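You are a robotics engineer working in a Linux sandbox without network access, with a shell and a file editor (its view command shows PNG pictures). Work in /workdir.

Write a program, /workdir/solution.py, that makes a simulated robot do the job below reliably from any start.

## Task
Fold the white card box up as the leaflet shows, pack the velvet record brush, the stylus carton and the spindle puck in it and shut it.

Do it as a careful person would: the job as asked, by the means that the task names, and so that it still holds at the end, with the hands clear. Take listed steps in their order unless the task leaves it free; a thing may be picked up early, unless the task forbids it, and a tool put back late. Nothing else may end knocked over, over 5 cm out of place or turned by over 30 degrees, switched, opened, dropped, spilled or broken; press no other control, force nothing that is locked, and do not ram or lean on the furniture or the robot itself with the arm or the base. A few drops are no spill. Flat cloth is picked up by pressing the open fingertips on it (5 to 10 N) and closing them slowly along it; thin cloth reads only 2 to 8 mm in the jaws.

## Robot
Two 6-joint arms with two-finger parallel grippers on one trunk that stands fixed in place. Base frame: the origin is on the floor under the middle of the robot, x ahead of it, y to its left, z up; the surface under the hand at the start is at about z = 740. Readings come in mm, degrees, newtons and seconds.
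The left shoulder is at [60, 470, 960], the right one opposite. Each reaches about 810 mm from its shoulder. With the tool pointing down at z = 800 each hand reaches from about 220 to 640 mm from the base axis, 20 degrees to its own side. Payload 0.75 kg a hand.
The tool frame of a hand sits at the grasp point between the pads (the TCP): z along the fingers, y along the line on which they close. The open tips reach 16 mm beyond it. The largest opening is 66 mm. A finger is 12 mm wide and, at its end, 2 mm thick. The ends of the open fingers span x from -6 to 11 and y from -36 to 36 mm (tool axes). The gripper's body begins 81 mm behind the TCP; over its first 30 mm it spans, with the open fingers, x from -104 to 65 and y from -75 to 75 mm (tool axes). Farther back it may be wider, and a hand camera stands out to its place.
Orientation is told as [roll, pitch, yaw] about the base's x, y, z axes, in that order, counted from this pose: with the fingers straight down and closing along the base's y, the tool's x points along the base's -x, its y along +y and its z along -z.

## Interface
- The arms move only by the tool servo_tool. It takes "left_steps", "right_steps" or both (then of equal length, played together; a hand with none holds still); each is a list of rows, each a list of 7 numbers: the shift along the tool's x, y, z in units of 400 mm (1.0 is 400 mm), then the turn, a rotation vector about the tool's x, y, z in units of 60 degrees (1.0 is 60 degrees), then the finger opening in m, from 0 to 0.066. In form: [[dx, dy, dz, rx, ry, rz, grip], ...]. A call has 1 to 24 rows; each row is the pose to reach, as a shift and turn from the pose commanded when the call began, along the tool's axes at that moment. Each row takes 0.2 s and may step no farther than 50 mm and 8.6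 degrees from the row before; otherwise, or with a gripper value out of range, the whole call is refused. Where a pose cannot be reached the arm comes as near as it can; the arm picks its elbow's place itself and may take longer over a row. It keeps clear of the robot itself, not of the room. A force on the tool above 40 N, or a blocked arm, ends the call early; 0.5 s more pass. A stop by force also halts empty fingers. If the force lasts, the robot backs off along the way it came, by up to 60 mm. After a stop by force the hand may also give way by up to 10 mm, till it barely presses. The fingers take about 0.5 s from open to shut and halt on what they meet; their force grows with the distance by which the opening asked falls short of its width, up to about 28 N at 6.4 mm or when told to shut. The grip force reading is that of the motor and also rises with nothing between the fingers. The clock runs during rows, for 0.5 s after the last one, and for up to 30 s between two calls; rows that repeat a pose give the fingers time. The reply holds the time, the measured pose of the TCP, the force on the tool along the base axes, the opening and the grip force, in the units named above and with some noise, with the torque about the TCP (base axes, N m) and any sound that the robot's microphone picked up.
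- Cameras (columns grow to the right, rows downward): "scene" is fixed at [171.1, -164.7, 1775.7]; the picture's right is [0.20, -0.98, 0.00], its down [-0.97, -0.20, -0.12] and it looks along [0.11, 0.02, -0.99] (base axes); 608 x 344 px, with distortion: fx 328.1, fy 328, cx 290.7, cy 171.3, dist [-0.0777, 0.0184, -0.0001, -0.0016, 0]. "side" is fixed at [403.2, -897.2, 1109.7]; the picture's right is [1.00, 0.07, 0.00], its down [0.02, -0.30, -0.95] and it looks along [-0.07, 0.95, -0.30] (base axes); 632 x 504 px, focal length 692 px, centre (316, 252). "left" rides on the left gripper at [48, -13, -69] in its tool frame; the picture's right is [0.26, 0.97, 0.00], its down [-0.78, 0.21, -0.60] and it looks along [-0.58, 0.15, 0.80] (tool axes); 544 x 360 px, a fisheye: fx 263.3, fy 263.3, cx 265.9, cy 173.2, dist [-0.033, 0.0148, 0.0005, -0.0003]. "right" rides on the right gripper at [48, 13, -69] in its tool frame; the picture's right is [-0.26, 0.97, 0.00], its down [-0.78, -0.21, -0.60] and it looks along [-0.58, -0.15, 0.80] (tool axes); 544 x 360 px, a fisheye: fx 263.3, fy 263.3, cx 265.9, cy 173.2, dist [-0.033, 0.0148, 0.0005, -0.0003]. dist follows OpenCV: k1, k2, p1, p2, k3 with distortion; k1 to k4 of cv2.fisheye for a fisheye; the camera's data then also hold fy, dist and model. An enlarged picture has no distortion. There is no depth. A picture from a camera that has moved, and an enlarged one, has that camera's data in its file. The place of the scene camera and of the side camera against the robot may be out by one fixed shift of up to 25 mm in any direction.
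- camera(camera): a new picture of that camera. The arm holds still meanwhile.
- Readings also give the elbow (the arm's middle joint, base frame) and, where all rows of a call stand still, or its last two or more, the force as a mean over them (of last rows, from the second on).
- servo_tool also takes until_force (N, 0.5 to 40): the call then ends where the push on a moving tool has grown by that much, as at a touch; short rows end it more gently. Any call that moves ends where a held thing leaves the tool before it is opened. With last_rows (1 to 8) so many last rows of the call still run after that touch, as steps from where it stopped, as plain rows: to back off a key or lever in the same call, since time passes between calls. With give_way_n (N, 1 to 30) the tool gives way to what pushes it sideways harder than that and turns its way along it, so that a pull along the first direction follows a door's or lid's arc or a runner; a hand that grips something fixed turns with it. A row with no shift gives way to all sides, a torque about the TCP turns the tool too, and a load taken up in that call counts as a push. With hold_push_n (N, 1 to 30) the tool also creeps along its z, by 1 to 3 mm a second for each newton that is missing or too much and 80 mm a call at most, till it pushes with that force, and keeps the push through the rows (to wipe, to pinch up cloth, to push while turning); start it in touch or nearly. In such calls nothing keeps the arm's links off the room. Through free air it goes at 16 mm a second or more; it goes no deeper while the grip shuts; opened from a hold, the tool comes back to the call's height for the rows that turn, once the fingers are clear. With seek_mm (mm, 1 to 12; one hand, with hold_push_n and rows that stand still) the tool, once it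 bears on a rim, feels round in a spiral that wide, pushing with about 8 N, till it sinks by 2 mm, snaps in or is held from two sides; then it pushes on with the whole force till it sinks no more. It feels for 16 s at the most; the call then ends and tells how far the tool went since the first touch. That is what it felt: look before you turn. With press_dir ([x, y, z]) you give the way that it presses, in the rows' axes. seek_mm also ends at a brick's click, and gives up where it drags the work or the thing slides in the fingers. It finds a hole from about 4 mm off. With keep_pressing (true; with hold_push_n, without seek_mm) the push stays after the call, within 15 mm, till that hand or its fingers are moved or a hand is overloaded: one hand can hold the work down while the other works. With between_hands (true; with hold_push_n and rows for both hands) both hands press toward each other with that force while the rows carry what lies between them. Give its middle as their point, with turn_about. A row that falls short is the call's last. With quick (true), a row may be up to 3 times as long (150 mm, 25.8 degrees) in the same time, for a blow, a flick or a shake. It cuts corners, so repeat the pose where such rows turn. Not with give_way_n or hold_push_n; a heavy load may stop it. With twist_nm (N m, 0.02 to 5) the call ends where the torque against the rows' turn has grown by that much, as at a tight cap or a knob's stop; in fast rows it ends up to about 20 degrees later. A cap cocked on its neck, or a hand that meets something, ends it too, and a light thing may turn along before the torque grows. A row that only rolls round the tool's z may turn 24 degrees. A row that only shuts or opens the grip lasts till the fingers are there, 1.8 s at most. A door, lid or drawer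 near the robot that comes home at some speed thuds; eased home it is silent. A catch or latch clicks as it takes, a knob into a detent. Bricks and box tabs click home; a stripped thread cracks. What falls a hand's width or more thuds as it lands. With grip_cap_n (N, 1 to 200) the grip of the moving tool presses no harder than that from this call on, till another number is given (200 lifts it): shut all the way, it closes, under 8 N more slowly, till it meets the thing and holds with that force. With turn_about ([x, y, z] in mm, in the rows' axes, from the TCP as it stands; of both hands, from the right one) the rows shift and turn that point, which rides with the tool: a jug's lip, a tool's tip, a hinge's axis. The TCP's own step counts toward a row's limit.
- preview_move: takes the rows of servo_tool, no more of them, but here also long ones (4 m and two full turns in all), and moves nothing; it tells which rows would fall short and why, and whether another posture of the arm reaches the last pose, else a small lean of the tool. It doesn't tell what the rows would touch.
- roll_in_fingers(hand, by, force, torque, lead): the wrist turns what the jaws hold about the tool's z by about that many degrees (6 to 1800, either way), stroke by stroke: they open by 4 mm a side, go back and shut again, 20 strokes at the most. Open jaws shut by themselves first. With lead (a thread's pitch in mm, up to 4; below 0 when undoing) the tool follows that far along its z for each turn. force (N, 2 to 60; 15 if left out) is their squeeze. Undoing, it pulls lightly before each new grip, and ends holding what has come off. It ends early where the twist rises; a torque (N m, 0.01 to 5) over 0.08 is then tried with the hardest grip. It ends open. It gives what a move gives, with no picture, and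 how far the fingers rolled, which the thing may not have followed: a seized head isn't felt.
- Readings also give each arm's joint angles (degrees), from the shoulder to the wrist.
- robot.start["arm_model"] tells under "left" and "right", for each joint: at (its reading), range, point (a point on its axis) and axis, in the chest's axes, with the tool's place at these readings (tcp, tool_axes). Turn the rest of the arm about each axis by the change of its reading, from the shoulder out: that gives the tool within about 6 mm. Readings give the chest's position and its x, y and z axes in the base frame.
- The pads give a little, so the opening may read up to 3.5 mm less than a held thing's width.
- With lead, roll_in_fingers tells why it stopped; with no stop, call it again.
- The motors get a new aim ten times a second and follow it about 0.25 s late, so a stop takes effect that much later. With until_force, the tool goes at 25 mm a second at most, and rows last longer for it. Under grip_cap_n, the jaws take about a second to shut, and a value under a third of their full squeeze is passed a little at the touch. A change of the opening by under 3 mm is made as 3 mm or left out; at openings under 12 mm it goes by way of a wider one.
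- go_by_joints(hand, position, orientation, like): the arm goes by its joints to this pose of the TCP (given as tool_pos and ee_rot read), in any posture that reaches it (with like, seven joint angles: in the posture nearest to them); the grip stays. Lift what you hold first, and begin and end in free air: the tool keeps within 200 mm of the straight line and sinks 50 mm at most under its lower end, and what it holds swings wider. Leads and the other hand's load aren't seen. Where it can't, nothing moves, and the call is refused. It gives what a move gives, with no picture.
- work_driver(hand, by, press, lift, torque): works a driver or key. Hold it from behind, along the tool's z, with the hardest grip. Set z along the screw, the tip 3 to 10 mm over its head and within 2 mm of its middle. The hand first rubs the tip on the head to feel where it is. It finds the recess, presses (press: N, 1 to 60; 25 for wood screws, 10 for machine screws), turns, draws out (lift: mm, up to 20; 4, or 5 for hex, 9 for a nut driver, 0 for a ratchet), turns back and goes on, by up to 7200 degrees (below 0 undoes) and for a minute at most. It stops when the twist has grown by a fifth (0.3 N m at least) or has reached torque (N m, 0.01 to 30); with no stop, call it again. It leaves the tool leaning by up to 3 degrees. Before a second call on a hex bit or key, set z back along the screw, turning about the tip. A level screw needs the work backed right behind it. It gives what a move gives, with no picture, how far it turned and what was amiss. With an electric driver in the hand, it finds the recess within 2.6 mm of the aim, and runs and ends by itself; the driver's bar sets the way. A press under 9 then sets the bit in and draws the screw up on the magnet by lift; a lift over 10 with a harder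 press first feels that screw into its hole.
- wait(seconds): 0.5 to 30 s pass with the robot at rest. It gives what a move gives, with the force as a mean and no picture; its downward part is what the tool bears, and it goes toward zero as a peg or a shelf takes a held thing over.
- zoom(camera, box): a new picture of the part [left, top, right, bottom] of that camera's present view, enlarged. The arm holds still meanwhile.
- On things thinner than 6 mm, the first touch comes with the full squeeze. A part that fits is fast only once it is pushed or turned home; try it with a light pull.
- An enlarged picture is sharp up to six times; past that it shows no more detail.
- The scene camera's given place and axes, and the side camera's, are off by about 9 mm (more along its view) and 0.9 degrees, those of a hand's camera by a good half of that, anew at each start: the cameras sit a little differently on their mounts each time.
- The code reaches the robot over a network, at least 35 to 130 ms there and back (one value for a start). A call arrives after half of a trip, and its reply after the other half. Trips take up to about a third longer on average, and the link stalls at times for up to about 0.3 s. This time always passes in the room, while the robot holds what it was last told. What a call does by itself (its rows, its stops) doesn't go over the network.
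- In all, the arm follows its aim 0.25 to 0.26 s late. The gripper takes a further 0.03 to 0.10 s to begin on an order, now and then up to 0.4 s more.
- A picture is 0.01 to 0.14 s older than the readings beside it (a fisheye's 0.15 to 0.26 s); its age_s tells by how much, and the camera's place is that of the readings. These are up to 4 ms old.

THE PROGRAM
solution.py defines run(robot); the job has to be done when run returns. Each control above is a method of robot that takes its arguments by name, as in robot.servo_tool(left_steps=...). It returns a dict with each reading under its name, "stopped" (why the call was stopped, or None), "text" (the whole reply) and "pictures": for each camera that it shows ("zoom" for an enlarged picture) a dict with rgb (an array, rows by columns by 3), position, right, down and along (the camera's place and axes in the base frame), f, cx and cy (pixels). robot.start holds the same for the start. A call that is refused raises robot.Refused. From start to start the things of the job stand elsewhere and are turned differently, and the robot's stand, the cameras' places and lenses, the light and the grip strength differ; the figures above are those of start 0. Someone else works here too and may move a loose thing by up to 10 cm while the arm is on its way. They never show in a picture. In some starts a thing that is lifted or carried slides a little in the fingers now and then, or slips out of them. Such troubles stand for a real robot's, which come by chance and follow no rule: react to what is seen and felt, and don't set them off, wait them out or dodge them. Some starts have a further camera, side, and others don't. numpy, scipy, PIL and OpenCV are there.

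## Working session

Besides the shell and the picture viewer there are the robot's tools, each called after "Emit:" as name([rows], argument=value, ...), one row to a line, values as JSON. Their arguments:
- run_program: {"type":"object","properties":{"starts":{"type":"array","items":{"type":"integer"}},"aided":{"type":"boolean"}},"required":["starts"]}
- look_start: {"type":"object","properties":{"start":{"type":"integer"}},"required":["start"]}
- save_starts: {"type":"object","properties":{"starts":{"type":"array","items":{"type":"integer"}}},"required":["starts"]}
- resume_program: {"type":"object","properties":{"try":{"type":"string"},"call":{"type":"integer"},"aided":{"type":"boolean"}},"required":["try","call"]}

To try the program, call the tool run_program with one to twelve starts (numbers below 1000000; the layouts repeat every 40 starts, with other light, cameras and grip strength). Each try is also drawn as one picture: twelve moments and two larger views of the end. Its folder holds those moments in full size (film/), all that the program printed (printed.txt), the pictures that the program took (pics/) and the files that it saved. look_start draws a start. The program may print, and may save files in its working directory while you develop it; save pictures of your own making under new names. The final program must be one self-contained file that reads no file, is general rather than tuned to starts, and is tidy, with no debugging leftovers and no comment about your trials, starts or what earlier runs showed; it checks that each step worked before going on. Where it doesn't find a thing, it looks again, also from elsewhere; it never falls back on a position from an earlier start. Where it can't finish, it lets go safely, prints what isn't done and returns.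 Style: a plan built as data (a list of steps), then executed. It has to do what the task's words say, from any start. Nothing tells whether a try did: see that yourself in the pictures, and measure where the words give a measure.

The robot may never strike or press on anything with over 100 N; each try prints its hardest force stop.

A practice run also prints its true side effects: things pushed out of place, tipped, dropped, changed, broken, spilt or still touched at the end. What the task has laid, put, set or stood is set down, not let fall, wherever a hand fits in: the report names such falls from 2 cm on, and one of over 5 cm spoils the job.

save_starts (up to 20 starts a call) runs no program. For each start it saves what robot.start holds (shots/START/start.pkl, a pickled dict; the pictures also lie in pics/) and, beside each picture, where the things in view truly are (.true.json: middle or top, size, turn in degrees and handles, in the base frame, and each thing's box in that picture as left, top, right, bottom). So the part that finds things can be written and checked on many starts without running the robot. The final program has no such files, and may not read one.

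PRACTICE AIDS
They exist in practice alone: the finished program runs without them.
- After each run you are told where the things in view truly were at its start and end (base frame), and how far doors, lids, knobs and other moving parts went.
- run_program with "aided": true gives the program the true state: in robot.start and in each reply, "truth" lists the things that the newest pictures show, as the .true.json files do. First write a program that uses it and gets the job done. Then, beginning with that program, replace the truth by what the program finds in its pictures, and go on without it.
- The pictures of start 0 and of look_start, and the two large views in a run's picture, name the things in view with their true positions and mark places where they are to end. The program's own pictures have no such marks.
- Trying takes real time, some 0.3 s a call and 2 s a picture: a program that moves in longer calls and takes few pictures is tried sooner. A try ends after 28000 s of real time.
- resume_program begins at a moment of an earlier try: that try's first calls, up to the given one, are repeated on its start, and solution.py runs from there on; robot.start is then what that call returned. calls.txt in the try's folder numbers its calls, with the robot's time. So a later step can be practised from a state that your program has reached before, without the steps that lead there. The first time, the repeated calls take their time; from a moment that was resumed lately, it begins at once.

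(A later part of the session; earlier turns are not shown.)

View /workdir/pics/m0.png

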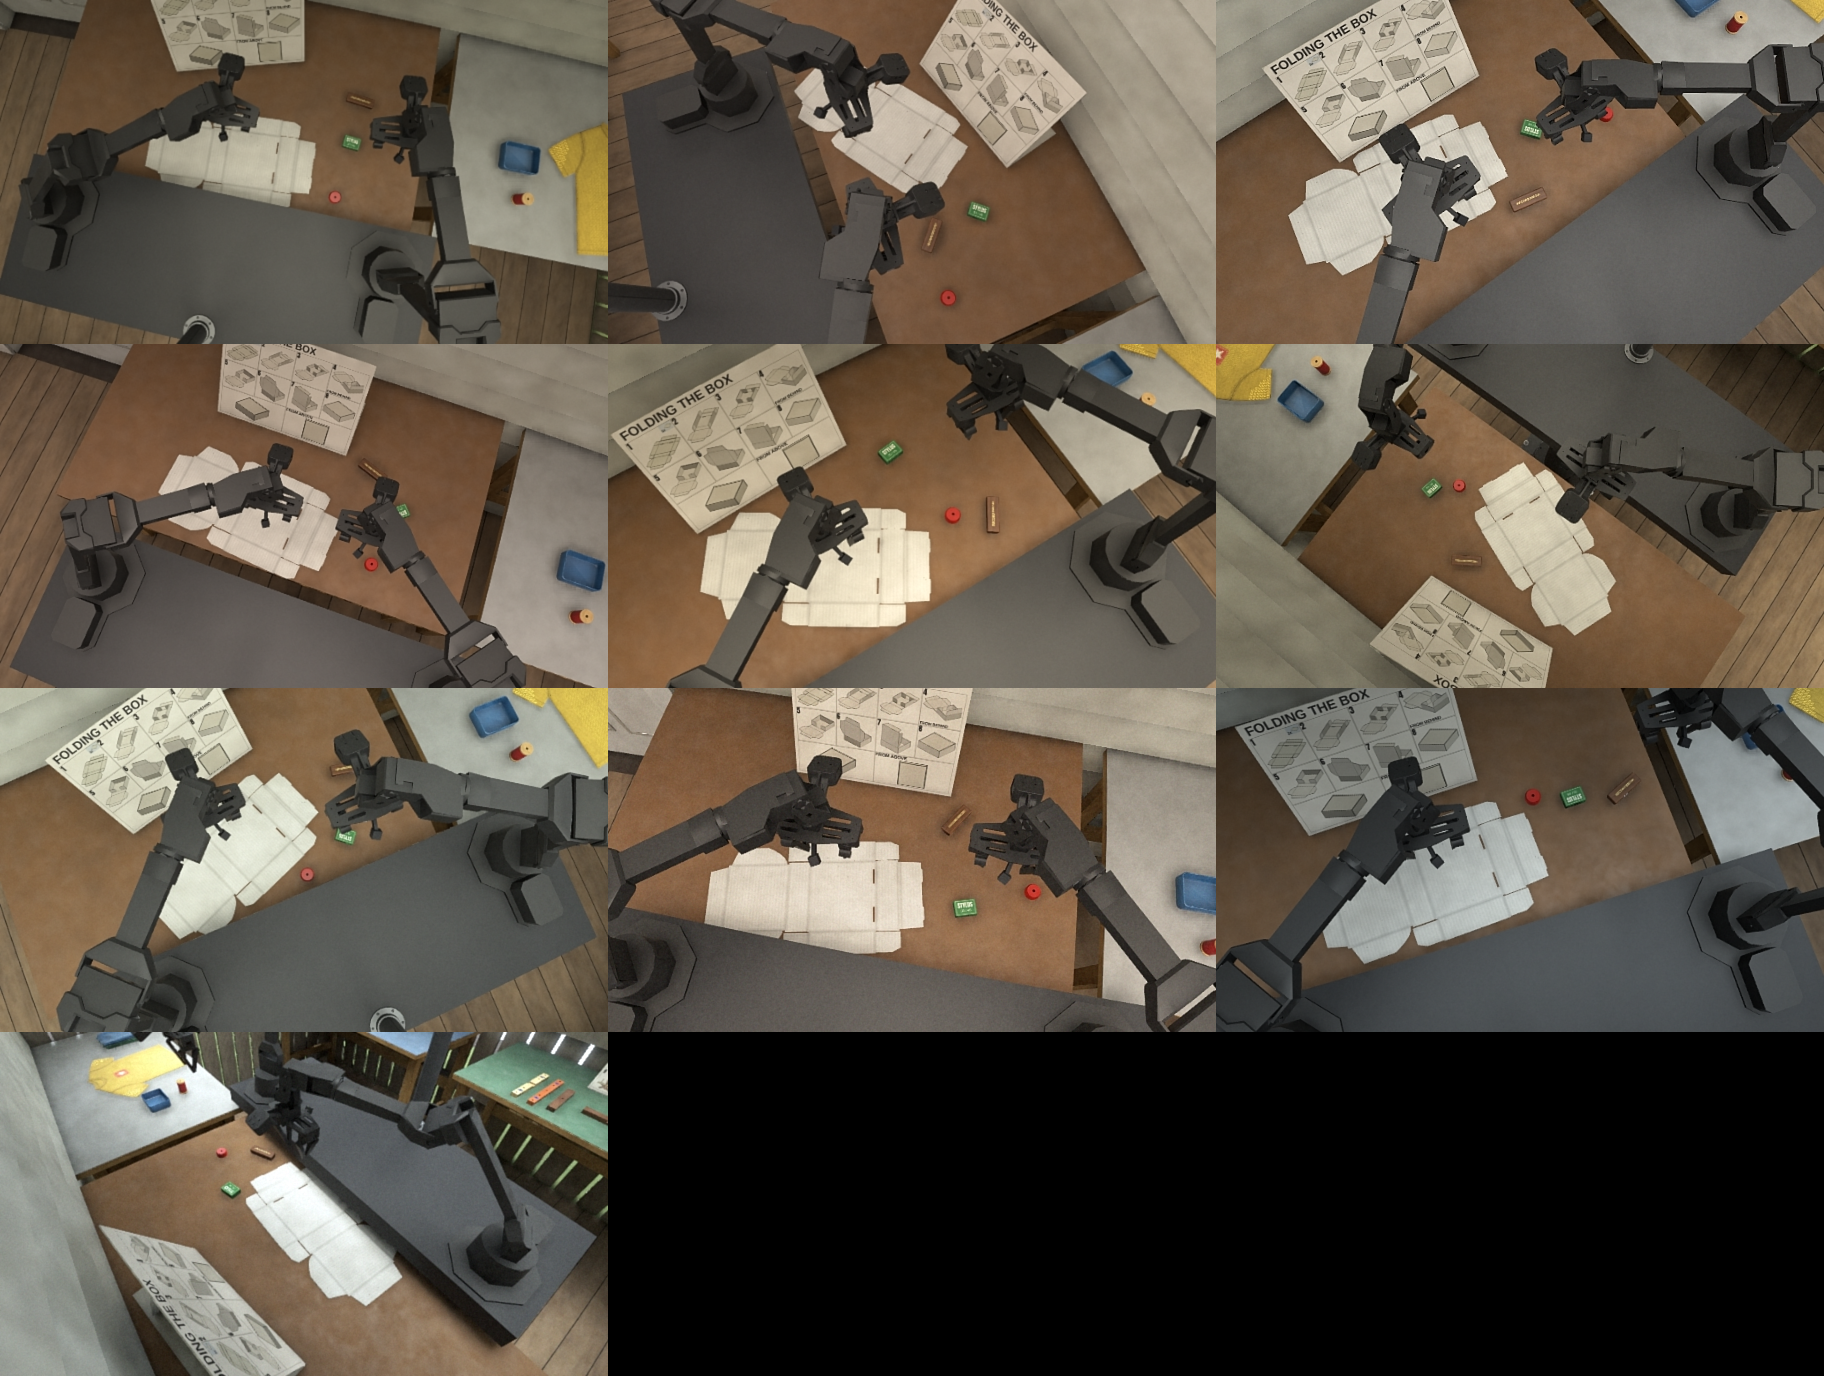

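View /workdir/runs/002_start0/pics/001_zoom.png

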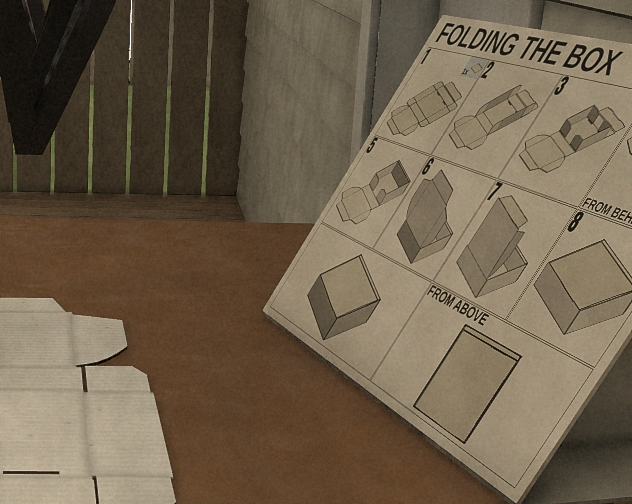

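View /workdir/runs/002_start0/pics/005_zoom.png

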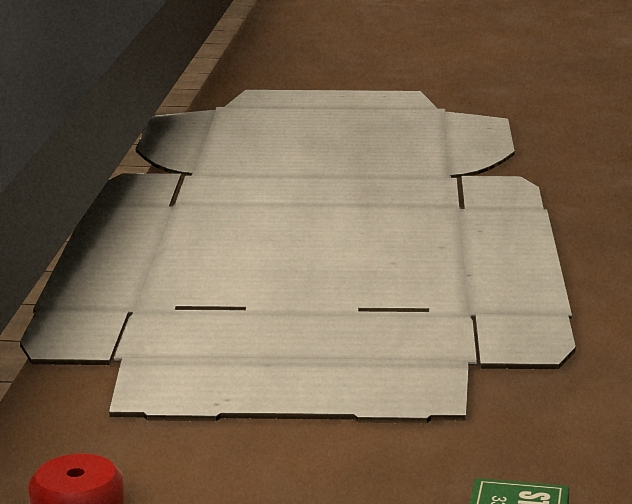

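View /workdir/runs/002_start0/film.png

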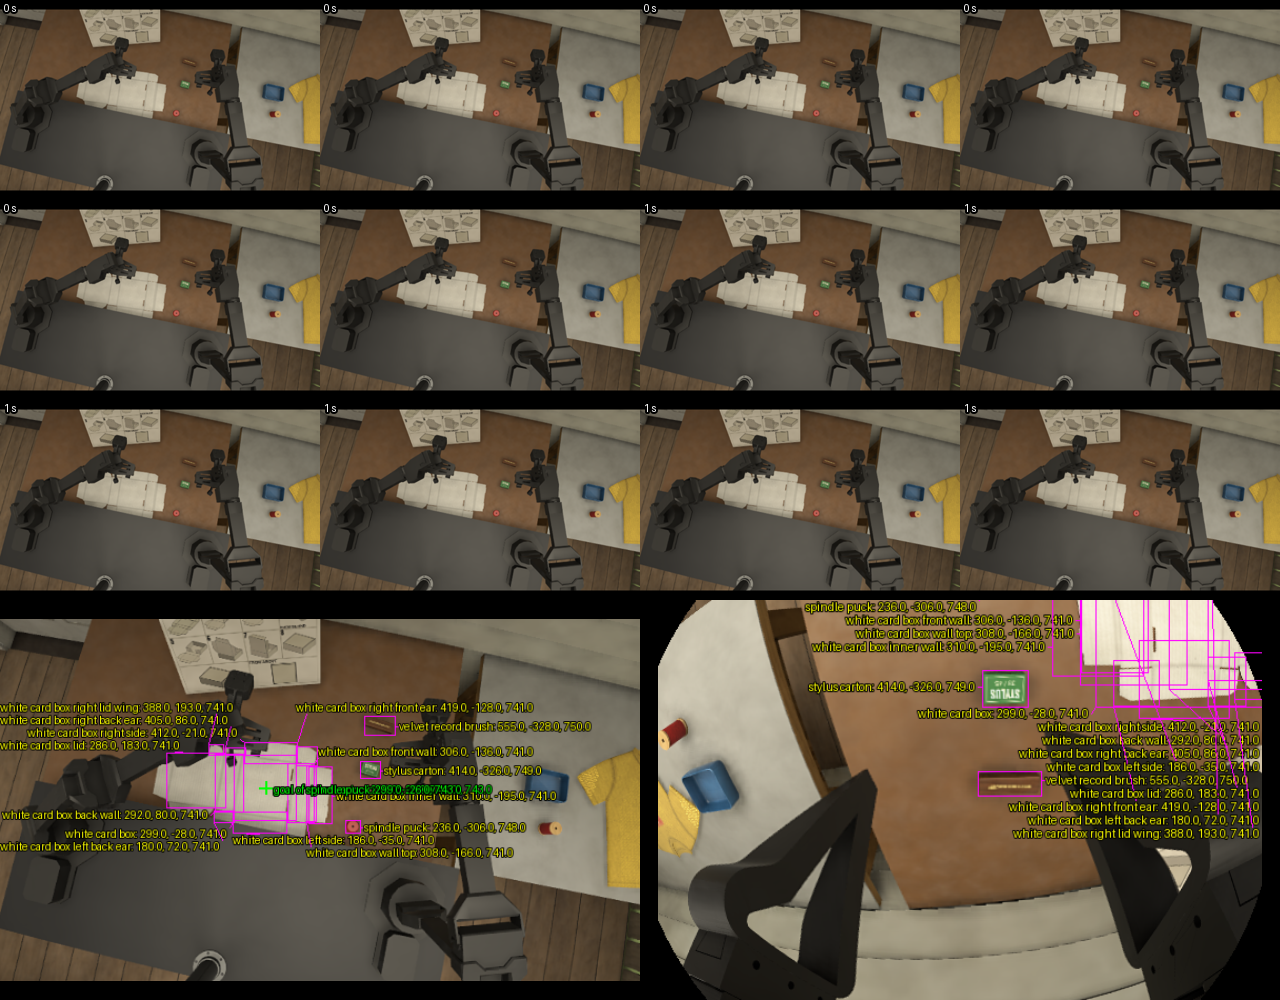

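```bash
cd /workdir; cat > solution.py <<'E'
import numpy as np, cv2
def run(robot):
    for b in ([40,0,280,170],[45,30,155,120],[115,0,225,80],[165,0,265,70],[65,65,175,145],[130,35,240,115],[170,15,275,95],[90,60,270,170]):
        robot.zoom(camera='scene', box=b)
E
python3 - <<'E'
import pickle,json,numpy as np,cv2,glob
from collections import defaultdict
D=defaultdict(list)
for s in range(20):
    T={}
    for f in glob.glob(f'shots/{s}/pics/*.true.json'):
        for o in json.load(open(f))['things']: T[o['name']]=o
    b=T['white card box']; c=np.array(b['centre']); 
    a=np.radians(b['yaw']); 
    if 'white card box lid' in T:
        d=np.array(T['white card box lid']['centre'])-np.array(T['white card box inner wall']['centre']); a=np.arctan2(-d[0],d[1])
    R=np.array([[np.cos(a),-np.sin(a),0],[np.sin(a),np.cos(a),0],[0,0,1]])
    for n,o in T.items():
        if 'pivot' in o:
            D[n].append(np.r_[R.T@(o['centre']-c),R.T@(o['pivot']-c),R.T@o['axis'],R.T@(o['handles'][0]-c) if 'handles' in o else [0,0,0],o['shut_open']])
    print(s,b['centre'],b['yaw'],[ (o['centre'],o['yaw']) for n,o in T.items() if 'leaf' in n], [n for n in T if 'white' not in n and n not in('velvet record brush','stylus carton','spindle puck')])
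np.set_printoptions(precision=1,suppress=True,linewidth=200)
for n in D: print(n.ljust(35),len(D[n]),np.mean(D[n],0), np.std(D[n],0).max().round(1))
E
```

```text
0 [299.0, -28.0, 741.0] 4.0 [] []
1 [450.0, 249.0, 741.0] 34.0 [] []
2 [474.0, 157.0, 741.0] -9.0 [] []
3 [373.0, 128.0, 741.0] -5.0 [] []
4 [373.0, 34.0, 741.0] -31.0 [] []
5 [405.0, 69.0, 741.0] -21.0 [] []Traceback (most recent call last):
  File "<stdin>", line 11, in <module>
KeyError: 'white card box inner wall'
```

Emit:
run_program(starts=[2])

```text
start 2: the program ran to its end; ended at 1 s after 8 calls; force stops 0; side effects: none; picture: runs/003_start2/film.png
truly, at the start (base frame, mm): white card box middle [474.0, 157.0, 741.0], turned -9.0 degrees; velvet record brush middle [285.0, -23.0, 750.0], turned -102.0 degrees; white card box inside top [475.0, 159.0, 743.0], turned -9.0 degrees; stylus carton middle [426.0, -140.0, 749.0], turned 38.0 degrees; spindle puck middle [349.0, -321.0, 748.0], turned -148.0 degrees; white card box inner wall middle [447.0, -8.0, 741.0], turned to -0.0 degrees (shut 90.0, open 0.0); white card box wall top middle [452.0, 21.0, 741.0], turned to -0.0 degrees (shut 90.0, open 0.0); white card box left front ear middle [345.0, 70.0, 741.0], turned to -0.0 degrees (shut 90.0, open 0.0); white card box left side middle [363.0, 176.0, 741.0], turned to -0.0 degrees (shut 90.0, open 0.0); white card box front wall middle [456.0, 50.0, 741.0], turned to -0.0 degrees (shut 90.0, open 0.0); white card box left back ear middle [381.0, 282.0, 741.0], turned to 0.0 degrees (shut 90.0, open 0.0); white card box right front ear middle [568.0, 32.0, 741.0], turned to -0.0 degrees (shut 90.0, open 0.0); white card box back wall middle [492.0, 264.0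, 741.0], turned to -0.0 degrees (shut 90.0, open 0.0); white card box left lid wing middle [409.0, 386.0, 741.0], turned to 0.0 degrees (shut 90.0, open 0.0); white card box right side middle [586.0, 138.0, 741.0], turned to -0.0 degrees (shut 90.0, open 0.0); white card box lid middle [509.0, 366.0, 741.0], turned to 0.0 degrees (shut 90.0, open 0.0)
truly, at the end (base frame, mm): white card box middle [474.0, 157.0, 741.0], turned -9.0 degrees; velvet record brush middle [285.0, -23.0, 750.0], turned -102.0 degrees; white card box inside top [475.0, 159.0, 743.0], turned -9.0 degrees; stylus carton middle [426.0, -140.0, 749.0], turned 38.0 degrees; spindle puck middle [349.0, -321.0, 748.0], turned -148.0 degrees; white card box inner wall middle [447.0, -8.0, 741.0], turned to -0.0 degrees (shut 90.0, open 0.0); white card box wall top middle [452.0, 21.0, 741.0], turned to -0.0 degrees (shut 90.0, open 0.0); white card box left front ear middle [345.0, 70.0, 741.0], turned to -0.0 degrees (shut 90.0, open 0.0); white card box left side middle [363.0, 176.0, 741.0], turned to -0.0 degrees (shut 90.0, open 0.0); white card box front wall middle [456.0, 50.0, 741.0], turned to -0.0 degrees (shut 90.0, open 0.0); white card box left back ear middle [381.0, 282.0, 741.0], turned to 0.0 degrees (shut 90.0, open 0.0); white card box right front ear middle [568.0, 32.0, 741.0], turned to -0.0 degrees (shut 90.0, open 0.0); white card box back wall middle [492.0, 264.0, 741.0], turned to -0.0 degrees (shut 90.0, open 0.0); white card box left lid wing middle [409.0, 386.0, 741.0], turned to 0.0 degrees (shut 90.0, open 0.0); white card box right side middle [586.0, 138.0, 741.0], turned to -0.0 degrees (shut 90.0, open 0.0); white card box lid middle [509.0, 366.0, 741.0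], turned to 0.0 degrees (shut 90.0, open 0.0)
truly, parts that move: white card box inner wall turns from 90 (shut) to 0 (open) degrees: -0 at the start, -0 to -0 on the way, -0 at the end; white card box wall top turns from 90 (shut) to 0 (open) degrees: -0 at the start, -0 to -0 on the way, -0 at the end; white card box left front ear turns from 90 (shut) to 0 (open) degrees: -0 at the start, -0 to -0 on the way, -0 at the end; white card box left side turns from 90 (shut) to 0 (open) degrees: -0 at the start, -0 to -0 on the way, -0 at the end; white card box front wall turns from 90 (shut) to 0 (open) degrees: -0 at the start, -0 to -0 on the way, -0 at the end; white card box left back ear turns from 90 (shut) to 0 (open) degrees: 0 at the start, 0 to 0 on the way, 0 at the end; white card box right front ear turns from 90 (shut) to 0 (open) degrees: -0 at the start, -0 to -0 on the way, -0 at the end; white card box back wall turns from 90 (shut) to 0 (open) degrees: -0 at the start, -0 to -0 on the way, -0 at the end
```

```bash
cd /workdir; python3 - <<'E'
import pickle,json,numpy as np,cv2,glob
from collections import defaultdict
D=defaultdict(list)
for s in range(20):
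    T={}
    for f in glob.glob(f'shots/{s}/pics/*.true.json'):
        for o in json.load(open(f))['things']: T[o['name']]=o
    b=T['white card box']; c=np.array(b['centre']); 
    a=np.radians(b['yaw']); 
    if 'white card box lid' in T and 'white card box inner wall' in T:
        d=np.array(T['white card box lid']['centre'])-np.array(T['white card box inner wall']['centre']); a=np.arctan2(-d[0],d[1])
    R=np.array([[np.cos(a),-np.sin(a),0],[np.sin(a),np.cos(a),0],[0,0,1]])
    for n,o in T.items():
        if 'pivot' in o:
            D[n].append(np.r_[R.T@(o['centre']-c),R.T@(o['pivot']-c),R.T@o['axis'],R.T@(o['handles'][0]-c) if 'handles' in o else [0,0,0],o['shut_open']])
np.set_printoptions(precision=1,suppress=True,linewidth=200)
for n in D: print(n.ljust(35),len(D[n]),np.mean(D[n],0), np.std(D[n],0).max().round(1))
ims=[cv2.imread(f'runs/003_start2/pics/00{i}_zoom.png') for i in range(1,9)]
print([i.shape for i in ims])
# rectify
import json
cam=json.load(open('runs/003_start2/pics/001_zoom.json'));print(cam)
M=np.vstack([np.hstack(ims[1:4]),np.hstack(ims[4:7])])
cv2.imwrite('pics/leaf.png',M)
E
```

```text
white card box right side           20 [113.4  -0.3   0.   86.7  -0.2   0.   -0.   -1.    0.    0.    0.    0.   90.    0. ] 0.5
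white card box back wall            20 [  0.1 108.2   0.    0.2  81.6   0.    1.   -0.    0.    0.    0.    0.   90.    0. ] 0.5
white card box right back ear       18 [113.1 107.2   0.  113.9  77.9   0.    1.   -0.    0.  108.9 130.    0.   90.    0. ] 0.7
white card box right front ear      19 [ 112.7 -107.8    0.   113.6  -78.4    0.    -1.     0.     0.   108.6 -130.3    0.    90.     0. ] 0.6
white card box front wall           20 [  -0.3 -108.2    0.    -0.1  -81.6    0.    -1.     0.     0.     0.     0.     0.    90.     0. ] 0.5
white card box left side            20 [-113.2    0.2    0.   -86.5    0.2    0.     0.     1.     0.     0.     0.     0.    90.     0. ] 0.5
white card box wall top             20 [  -0.1 -138.1    0.    -0.1 -134.8    0.    -1.     0.     0.     0.     0.     0.    90.     0. ] 0.6
white card box left back ear        20 [-112.9  107.8    0.  -113.7   78.3    0.     1.    -0.     0.  -102.2  130.3    0.    90.     0. ] 0.7
white card box lid                  17 [  0.  211.3   0.    0.  134.6   0.    1.   -0.    0.    0.    0.    0.   90.    0. ] 0.6
white card box right lid wing       5 [103.1 214.6   0.   82.7 211.2   0.   -0.   -1.    0.  119.6 226.9   0.   90.    0. ] 0.9
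white card box inner wall           17 [  -0.2 -167.5    0.    -0.2 -141.4    0.    -1.     0.     0.    -0.2 -185.7    0.    90.     0. ] 0.7
white card box left front ear       15 [-113.2 -107.4    0.  -113.9  -78.2    0.    -1.     0.     0.  -102.6 -130.1    0.    90.     0. ] 0.5
white card box left lid wing        5 [-101.3  215.1    0.   -80.8  211.6    0.     0.     1.     0.  -117.7  227.6    0.    90.     0. ] 0.6
[(346, 608, 3), (346, 608, 3), (346, 608, 3), (346, 608, 3), (346, 608, 3), (346, 608, 3), (346, 608, 3), (346, 608, 3)]
{'position': [145.9, 171.3, 1838.2], 'right': [-0.5819, -0.8133, 0.0], 'down': [-0.7811, 0.5588, -0.2786], 'along': [0.2266, -0.1621, -0.9604], 'f': 891.6, 'cx': 568.8, 'cy': 348.1, 'age_s': 0.048}
```

View /workdir/pics/leaf.png

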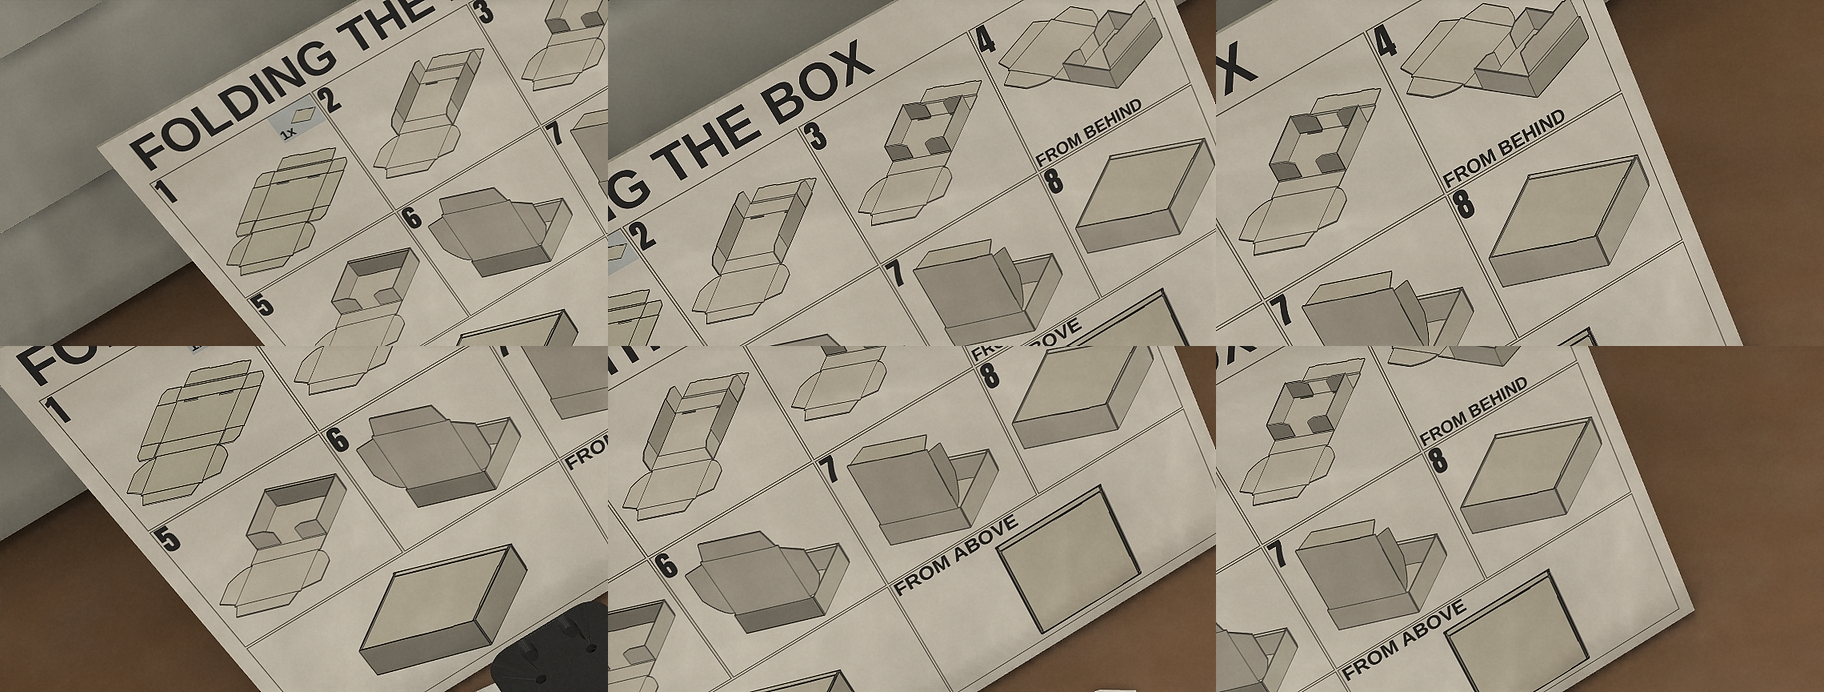

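```bash
mkdir -p /workdir/dev; cd /workdir
cat > dev/base.py <<'E'
import numpy as np, cv2, time, json, pickle
from scipy.spatial.transform import Rotation as Rot, Slerp
np.set_printoptions(precision=1,suppress=True,linewidth=200)
R0=np.diag([-1.,1,-1])
def rpy2R(a): return Rot.from_euler('xyz',a,degrees=True).as_matrix()@R0
def R2rpy(R): return Rot.from_matrix(R@R0).as_euler('xyz',degrees=True)
def rv(v): return Rot.from_rotvec(v).as_matrix()
def rot(axis,deg): 
    a=np.array(axis,float); return rv(a/np.linalg.norm(a)*np.radians(deg))
def logR(R): return Rot.from_matrix(R).as_rotvec()
def Rz(d): return rot([0,0,1],d)
class Bot:
    def __init__(s,robot):
        s.r=robot; s.last=robot.start; s.cmd={h:s.meas(h) for h in('left','right')}
        s.grip={h:s.last[h+'_opening'] for h in('left','right')}
    def meas(s,h): return np.array(s.last[h+'_tool_pos'],float),rpy2R(s.last[h+'_ee_rot'])
    def path(s,h,ways,step,astep):
        p,R=s.cmd[h]; g=s.grip[h]; out=[]
        for w in ways:
            p1=p if w[0] is None else np.array(w[0],float); R1=R if w[1] is None else w[1]
            if len(w)>2 and w[2] is not None: g=w[2]
            d=logR(R.T@R1); n=max(1,int(np.ceil(max(np.linalg.norm(p1-p)/step,np.degrees(np.linalg.norm(d))/astep)-1e-6)))
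            for i in range(1,n+1): out.append((p+(p1-p)*i/n,R@rv(d*i/n),g))
            p,R=p1,R1
        return out
    def go(s,left=None,right=None,step=40,astep=8,**kw):
        P={h:s.path(h,w,step,astep) for h,w in(('left',left),('right',right)) if w}
        n=max(map(len,P.values()))
        for h in P: P[h]+= [P[h][-1]]*(n-len(P[h]))
        for i in range(0,n,24):
            a={}
            for h in P:
                p,R=s.cmd[h]
                a[h+'_steps']=[[*map(float,R.T@(q-p)/400),*map(float,np.degrees(logR(R.T@Q))/60),float(np.clip(g,0,66))/1000] for q,Q,g in P[h][i:i+24]]
            s.last=s.r.servo_tool(**a,**kw)
            for h in P:
                q,Q,g=P[h][i:i+24][-1]; s.cmd[h]=(q,Q); s.grip[h]=g
            for k in s.last:
                if 'reach' in k: print('!!',k,s.last[k])
            if s.last['stopped']:
                print('stopped',s.last['stopped'])
                for h in P: s.cmd[h]=s.meas(h)
                break
        return s.last
    def show(s,h,tag=''):
        p,R=s.meas(h); c,C=s.cmd[h]
        print(f"{tag} t={s.last['time_s']} {h} pos",p,'err',p-c,'rerr',np.degrees(logR(R@C.T)),'F',np.array(s.last[h+'_wrist_force']),'op',s.last[h+'_opening'],s.last[h+'_finger_force'])
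    def cam(s,c):
        r=s.r.camera(camera=c); s.lastpic=r; return r['pictures'][c]
    def zoom(s,c,box):
        r=s.r.zoom(camera=c,box=[int(b) for b in box]); s.lastpic=r; return r['pictures']['zoom']
    def look(s,c,pt,size):
        pic=s.pics[c] if hasattr(s,'pics') else s.r.start['pictures'][c]
        uv=project(pic,np.array([pt],float))[0]; d=(np.array(pt)-pic['position'])@pic['along']
        H,W=pic['rgb'].shape[:2]; w=size*pic['f']/d/2; h=w*H/W
        u=np.clip(uv[0],w,W-w); v=np.clip(uv[1],h,H-h)
        return s.zoom(c,[u-w,v-h,u+w,v+h])
def camR(pic): return np.array([pic['right'],pic['down'],pic['along']],float).T
def distort(pic,X):
    x=X[:,0]/X[:,2]; y=X[:,1]/X[:,2]; m=pic.get('model')
    if m=='fisheye':
        r=np.hypot(X[:,0],X[:,1])+1e-9; t=np.arctan2(r,X[:,2]); k=pic['dist']
        td=t*(1+k[0]*t**2+k[1]*t**4+k[2]*t**6+k[3]*t**8); x=X[:,0]/r*td; y=X[:,1]/r*td
    elif m:
        k1,k2,p1,p2,k3=pic['dist']; r2=x*x+y*y; f=1+k1*r2+k2*r2**2+k3*r2**3
        x,y=x*f+2*p1*x*y+p2*(r2+2*x*x),y*f+p1*(r2+2*y*y)+2*p2*x*y
    return np.c_[pic['f']*x+pic['cx'],pic.get('fy',pic['f'])*y+pic['cy']]
def project(pic,P): return distort(pic,(P-np.array(pic['position']))@camR(pic))
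def loadpic(f):
    p=json.load(open(f[:-4]+'.json')); p['rgb']=cv2.imread(f)[:,:,::-1]; return p
E
cat > dev/e1.py <<'E'
def run(robot):
    b=Bot(robot)
    b.go(left=[([330,400,1000],None)],right=[([400,-330,1000],None)])
    b.show('left'); b.show('right')
    c=np.array([405,69,741.]); R=Rz(-21)
    for p in ([0,-90,0],[0,70,0],[0,230,0]):
        b.look('scene',c+R@p,520)
    print(b.lastpic.keys())
    b.go(right=[([400,-130,850],None,0)]); b.show('right')
    b.look('side',[400,-130,900],330)
    b.cam('right')
    b.go(right=[([400,-130,850],rpy2R([0,0,90]),0)]); b.show('right')
    b.look('side',[400,-130,900],330)
    b.go(right=[([400,-130,850],rpy2R([0,0,90]),66)]); b.show('right')
    b.look('side',[400,-130,900],330)
    b.cam('right'); b.cam('side')
    print(b.last['text'])
    print(robot.preview_move(right_steps=[[0,0,0,0,0,0,0.066]])['text'])
    print(robot.preview_move(right_steps=[[0,0,-2,0,0,0,0.066]])['text'])
E
cat dev/base.py dev/e1.py > solution.py; pip list 2>/dev/null | head -40; which gcc g++ cc; cat shots/5/pics/000_side.json
```

```text
{"position": [326.3, -722.7, 1198.1], "right": [0.993, -0.1181, 0.0], "down": [-0.0512, -0.4305, -0.9012], "along": [0.1064, 0.8949, -0.4335], "f": 648.9, "cx": 316.0, "cy": 252.0, "age_s": 0.102}which: no gcc in (/usr/local/sbin:/usr/local/bin:/usr/sbin:/usr/bin:/sbin:/bin)
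which: no g++ in (/usr/local/sbin:/usr/local/bin:/usr/sbin:/usr/bin:/sbin:/bin)
which: no cc in (/usr/local/sbin:/usr/local/bin:/usr/sbin:/usr/bin:/sbin:/bin)
```

Emit:
run_program(starts=[5])

```text
start 5: the program ran to its end; ended at 10 s after 15 calls; force stops 0; side effects: none; picture: runs/004_start5/film.png
truly, at the start (base frame, mm): white card box middle [405.0, 69.0, 741.0], turned -21.0 degrees; velvet record brush middle [603.0, -36.0, 750.0], turned 124.0 degrees; white card box inside top [405.0, 70.0, 743.0], turned -21.0 degrees; stylus carton middle [493.0, -256.0, 749.0], turned -10.0 degrees; spindle puck middle [437.0, -193.0, 748.0], turned -76.0 degrees; white card box left side middle [299.0, 110.0, 741.0], turned to -0.0 degrees (shut 90.0, open 0.0); white card box left front ear middle [260.0, 10.0, 741.0], turned to -0.0 degrees (shut 90.0, open 0.0); white card box right front ear middle [470.0, -73.0, 741.0], turned to -0.0 degrees (shut 90.0, open 0.0); white card box inner wall middle [343.0, -87.0, 741.0], turned to -0.0 degrees (shut 90.0, open 0.0); white card box wall top middle [354.0, -60.0, 741.0], turned to -0.0 degrees (shut 90.0, open 0.0); white card box front wall middle [365.0, -32.0, 741.0], turned to -0.0 degrees (shut 90.0, open 0.0); white card box left back ear middle [339.0, 210.0, 741.0], turned to 0.0 degrees (shut 90.0, open 0.0); white card box back wall middle [444.0, 169.0, 741.0], turned to -0.0 degrees (shut 90.0, open 0.0); white card box right side middle [510.0, 27.0, 741.0], turned to -0.0 degrees (shut 90.0, open 0.0); white card box left lid wing middle [388.0, 306.0, 741.0], turned to 0.0 degrees (shut 90.0, open 0.0); white card box right back ear middle [549.0, 127.0, 741.0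], turned to 0.0 degrees (shut 90.0, open 0.0)
truly, at the end (base frame, mm): white card box middle [405.0, 69.0, 741.0], turned -21.0 degrees; velvet record brush middle [603.0, -36.0, 750.0], turned 124.0 degrees; white card box inside top [405.0, 70.0, 743.0], turned -21.0 degrees; stylus carton middle [493.0, -256.0, 749.0], turned -10.0 degrees; spindle puck middle [437.0, -193.0, 748.0], turned -76.0 degrees; white card box inner wall middle [343.0, -87.0, 741.0], turned to -0.0 degrees (shut 90.0, open 0.0); white card box wall top middle [354.0, -60.0, 741.0], turned to -0.0 degrees (shut 90.0, open 0.0); white card box right front ear middle [470.0, -73.0, 741.0], turned to -0.0 degrees (shut 90.0, open 0.0); white card box front wall middle [365.0, -32.0, 741.0], turned to -0.0 degrees (shut 90.0, open 0.0); white card box right side middle [510.0, 27.0, 741.0], turned to -0.0 degrees (shut 90.0, open 0.0); white card box left front ear middle [260.0, 10.0, 741.0], turned to -0.0 degrees (shut 90.0, open 0.0); white card box left lid wing middle [388.0, 306.0, 741.0], turned to 0.0 degrees (shut 90.0, open 0.0); white card box left side middle [299.0, 110.0, 741.0], turned to -0.0 degrees (shut 90.0, open 0.0); white card box right back ear middle [549.0, 127.0, 741.0], turned to 0.0 degrees (shut 90.0, open 0.0); white card box left back ear middle [339.0, 210.0, 741.0], turned to 0.0 degrees (shut 90.0, open 0.0); white card box lid flap middle [518.0, 357.0, 741.0], turned to 0.0 degrees (shut 90.0, open 0.0)
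truly, parts that move: white card box left side turns from 90 (shut) to 0 (open) degrees: -0 at the start, -0 to -0 on the way, -0 at the end; white card box left front ear turns from 90 (shut) to 0 (open) degrees: -0 at the start, -0 to -0 on the way, -0 at the end; white card box right front ear turns from 90 (shut) to 0 (open) degrees: -0 at the start, -0 to -0 on the way, -0 at the end; white card box inner wall turns from 90 (shut) to 0 (open) degrees: -0 at the start, -0 to -0 on the way, -0 at the end; white card box wall top turns from 90 (shut) to 0 (open) degrees: -0 at the start, -0 to -0 on the way, -0 at the end; white card box front wall turns from 90 (shut) to 0 (open) degrees: -0 at the start, -0 to -0 on the way, -0 at the end; white card box left back ear turns from 90 (shut) to 0 (open) degrees: 0 at the start, 0 to 0 on the way, 0 at the end; white card box back wall turns from 90 (shut) to 0 (open) degrees: -0 at the start, -0 to -0 on the way, -0 at the end
 t=2.4 left pos [331.5 398.1 995. ] err [ 1.5 -1.9 -5. ] rerr [-0.7  1.1  0.1] F [ 8.9 -2.4  2.2] op 66.0 0.1
 t=2.4 right pos [ 401.1 -329.2  994.5] err [ 1.1  0.8 -5.5] rerr [-0.3  0.9  0. ] F [10.   4.9  1.7] op 66.0 0.1
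dict_keys(['stopped', 'text', '3.43 times; it has an f, cx and cy of its own', 'pictures'])
 t=4.6 right pos [ 398.9 -134.1  855. ] err [-1.1 -4.1  5. ] rerr [-0.5 -0.   0.3] F [-9.5 -9.1  1.1] op 0.0 17.0
 t=7.9 right pos [ 402.2 -128.4  854.2] err [2.2 1.6 4.2] rerr [ 0.2 -0.6 -0.3] F [0.7 0.3 3.4] op 0.0 16.7
 t=9.2 right pos [ 402.1 -128.5  854.1] err [2.1 1.5 4.1] rerr [ 0.2 -0.6 -0. ] F [-4.  -3.9  0.8] op 65.7 0.0
time_s: 9.2
left_tool_pos: [330.8, 399.6, 994.4]
left_ee_rot: [-0.1, 1.4, 0.1]
left_wrist_force: [6.8, -2.4, 0.8]
left_mean force: [6.88, -2.47, 1.07]
left_torque: [0.02, 0.19, 0.05]
left_opening: 66.0
left_finger_force: 0.2
left_joint angles: [14.3, -12.5, 0.0, 116.3, 0.4, 77.5, 14.2]
left_elbow: [53.0, 472.0, 1266.1]
right_tool_pos: [402.1, -128.5, 854.1]
right_ee_rot: [-0.6, -0.2, 90.0]
right_wrist_force: [-4.0, -3.9, 0.8]
right_mean force: [-3.14, -3.3, 1.42]
right_torque: [0.22, -0.11, -0.01]
right_opening: 65.7
right_finger_force: 0.0
right_joint angles: [45.1, 32.3, 0.0, 83.1, -0.4, 64.2, -44.8]
right_elbow: [209.0, -321.1, 1182.0]
right joints allow a turn about the tool's z of: [220.0, -130.0]
chest position: [0.2, 0.2, 960.2]
chest axes: [[1.0, 0.0, 0.0], [0.0, 1.0, 0.0], [0.0, 0.0, 1.0]]
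every row is in reach
right hand would fall short: row 1 (row 1: joint 5 at its end (1 is at the shoulder); short by 523.0 mm and 0.0 degrees; no clear posture reaches the last pose from here)
```

```bash
cd /workdir; ls runs/004_start5/pics/*.png; cat > dev/an1.py <<'E'
exec(open('dev/base.py').read())
d='runs/004_start5/pics/'
c=np.array([405,69,743.]); R=Rz(-21)
S=3
xs=np.arange(-160,160,1/S); ys=np.arange(-215,365,1/S)
Y,X=np.meshgrid(ys,xs)
P=np.c_[X.ravel(),Y.ravel(),0*X.ravel()]@R.T+c
out=np.zeros(X.shape+(3,),np.uint8); best=np.full(X.shape,1e9)
for i in (1,2,3):
    p=loadpic(d+f'00{i}_zoom.png'); uv=project(p,P).astype(np.float32).reshape(X.shape+(2,))
    im=cv2.remap(np.ascontiguousarray(p['rgb'][:,:,::-1]),uv[...,0],uv[...,1],cv2.INTER_CUBIC)
    H,W=p['rgb'].shape[:2]; dist=np.maximum(abs(uv[...,0]-W/2)/W,abs(uv[...,1]-H/2)/H)
    m=dist<best; out[m]=im[m]; best[m]=dist[m]
cv2.imwrite('pics/rect.png',out)
ims=[cv2.imread(d+f) for f in('004_zoom.png','006_zoom.png','007_zoom.png')]
cv2.imwrite('pics/grip.png',np.hstack(ims))
E
python3 dev/an1.py
```

```text
runs/004_start5/pics/000_left.png
runs/004_start5/pics/000_right.png
runs/004_start5/pics/000_scene.png
runs/004_start5/pics/000_side.png
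runs/004_start5/pics/002_zoom.png
runs/004_start5/pics/003_zoom.png
runs/004_start5/pics/004_zoom.png
runs/004_start5/pics/006_zoom.png
runs/004_start5/pics/007_right.png
runs/004_start5/pics/010_zoom.png
runs/004_start5/pics/012_zoom.png
runs/004_start5/pics/013_right.png
runs/004_start5/pics/014_side.pngTraceback (most recent call last):
  File "/workdir/dev/an1.py", line 10, in <module>
    p=loadpic(d+f'00{i}_zoom.png'); uv=project(p,P).astype(np.float32).reshape(X.shape+(2,))
  File "<string>", line 70, in loadpic
FileNotFoundError: [Errno 2] No such file or directory: 'runs/004_start5/pics/001_zoom.json'
```

View /workdir/pics/rect.png

```text
The path /workdir/pics/rect.png does not exist. Please provide a valid path.
```

View /workdir/pics/grip.png

```text
The path /workdir/pics/grip.png does not exist. Please provide a valid path.
```

```bash
cd /workdir; sed -i 's/for i in (1,2,3)/for i in (2,3,4)/; s/004_zoom.png.,.006_zoom.png.,.007_zoom.png/006_zoom.png'"','"'010_zoom.png'"','"'012_zoom.png/' dev/an1.py; python3 dev/an1.py
```

```text
(no output)
```

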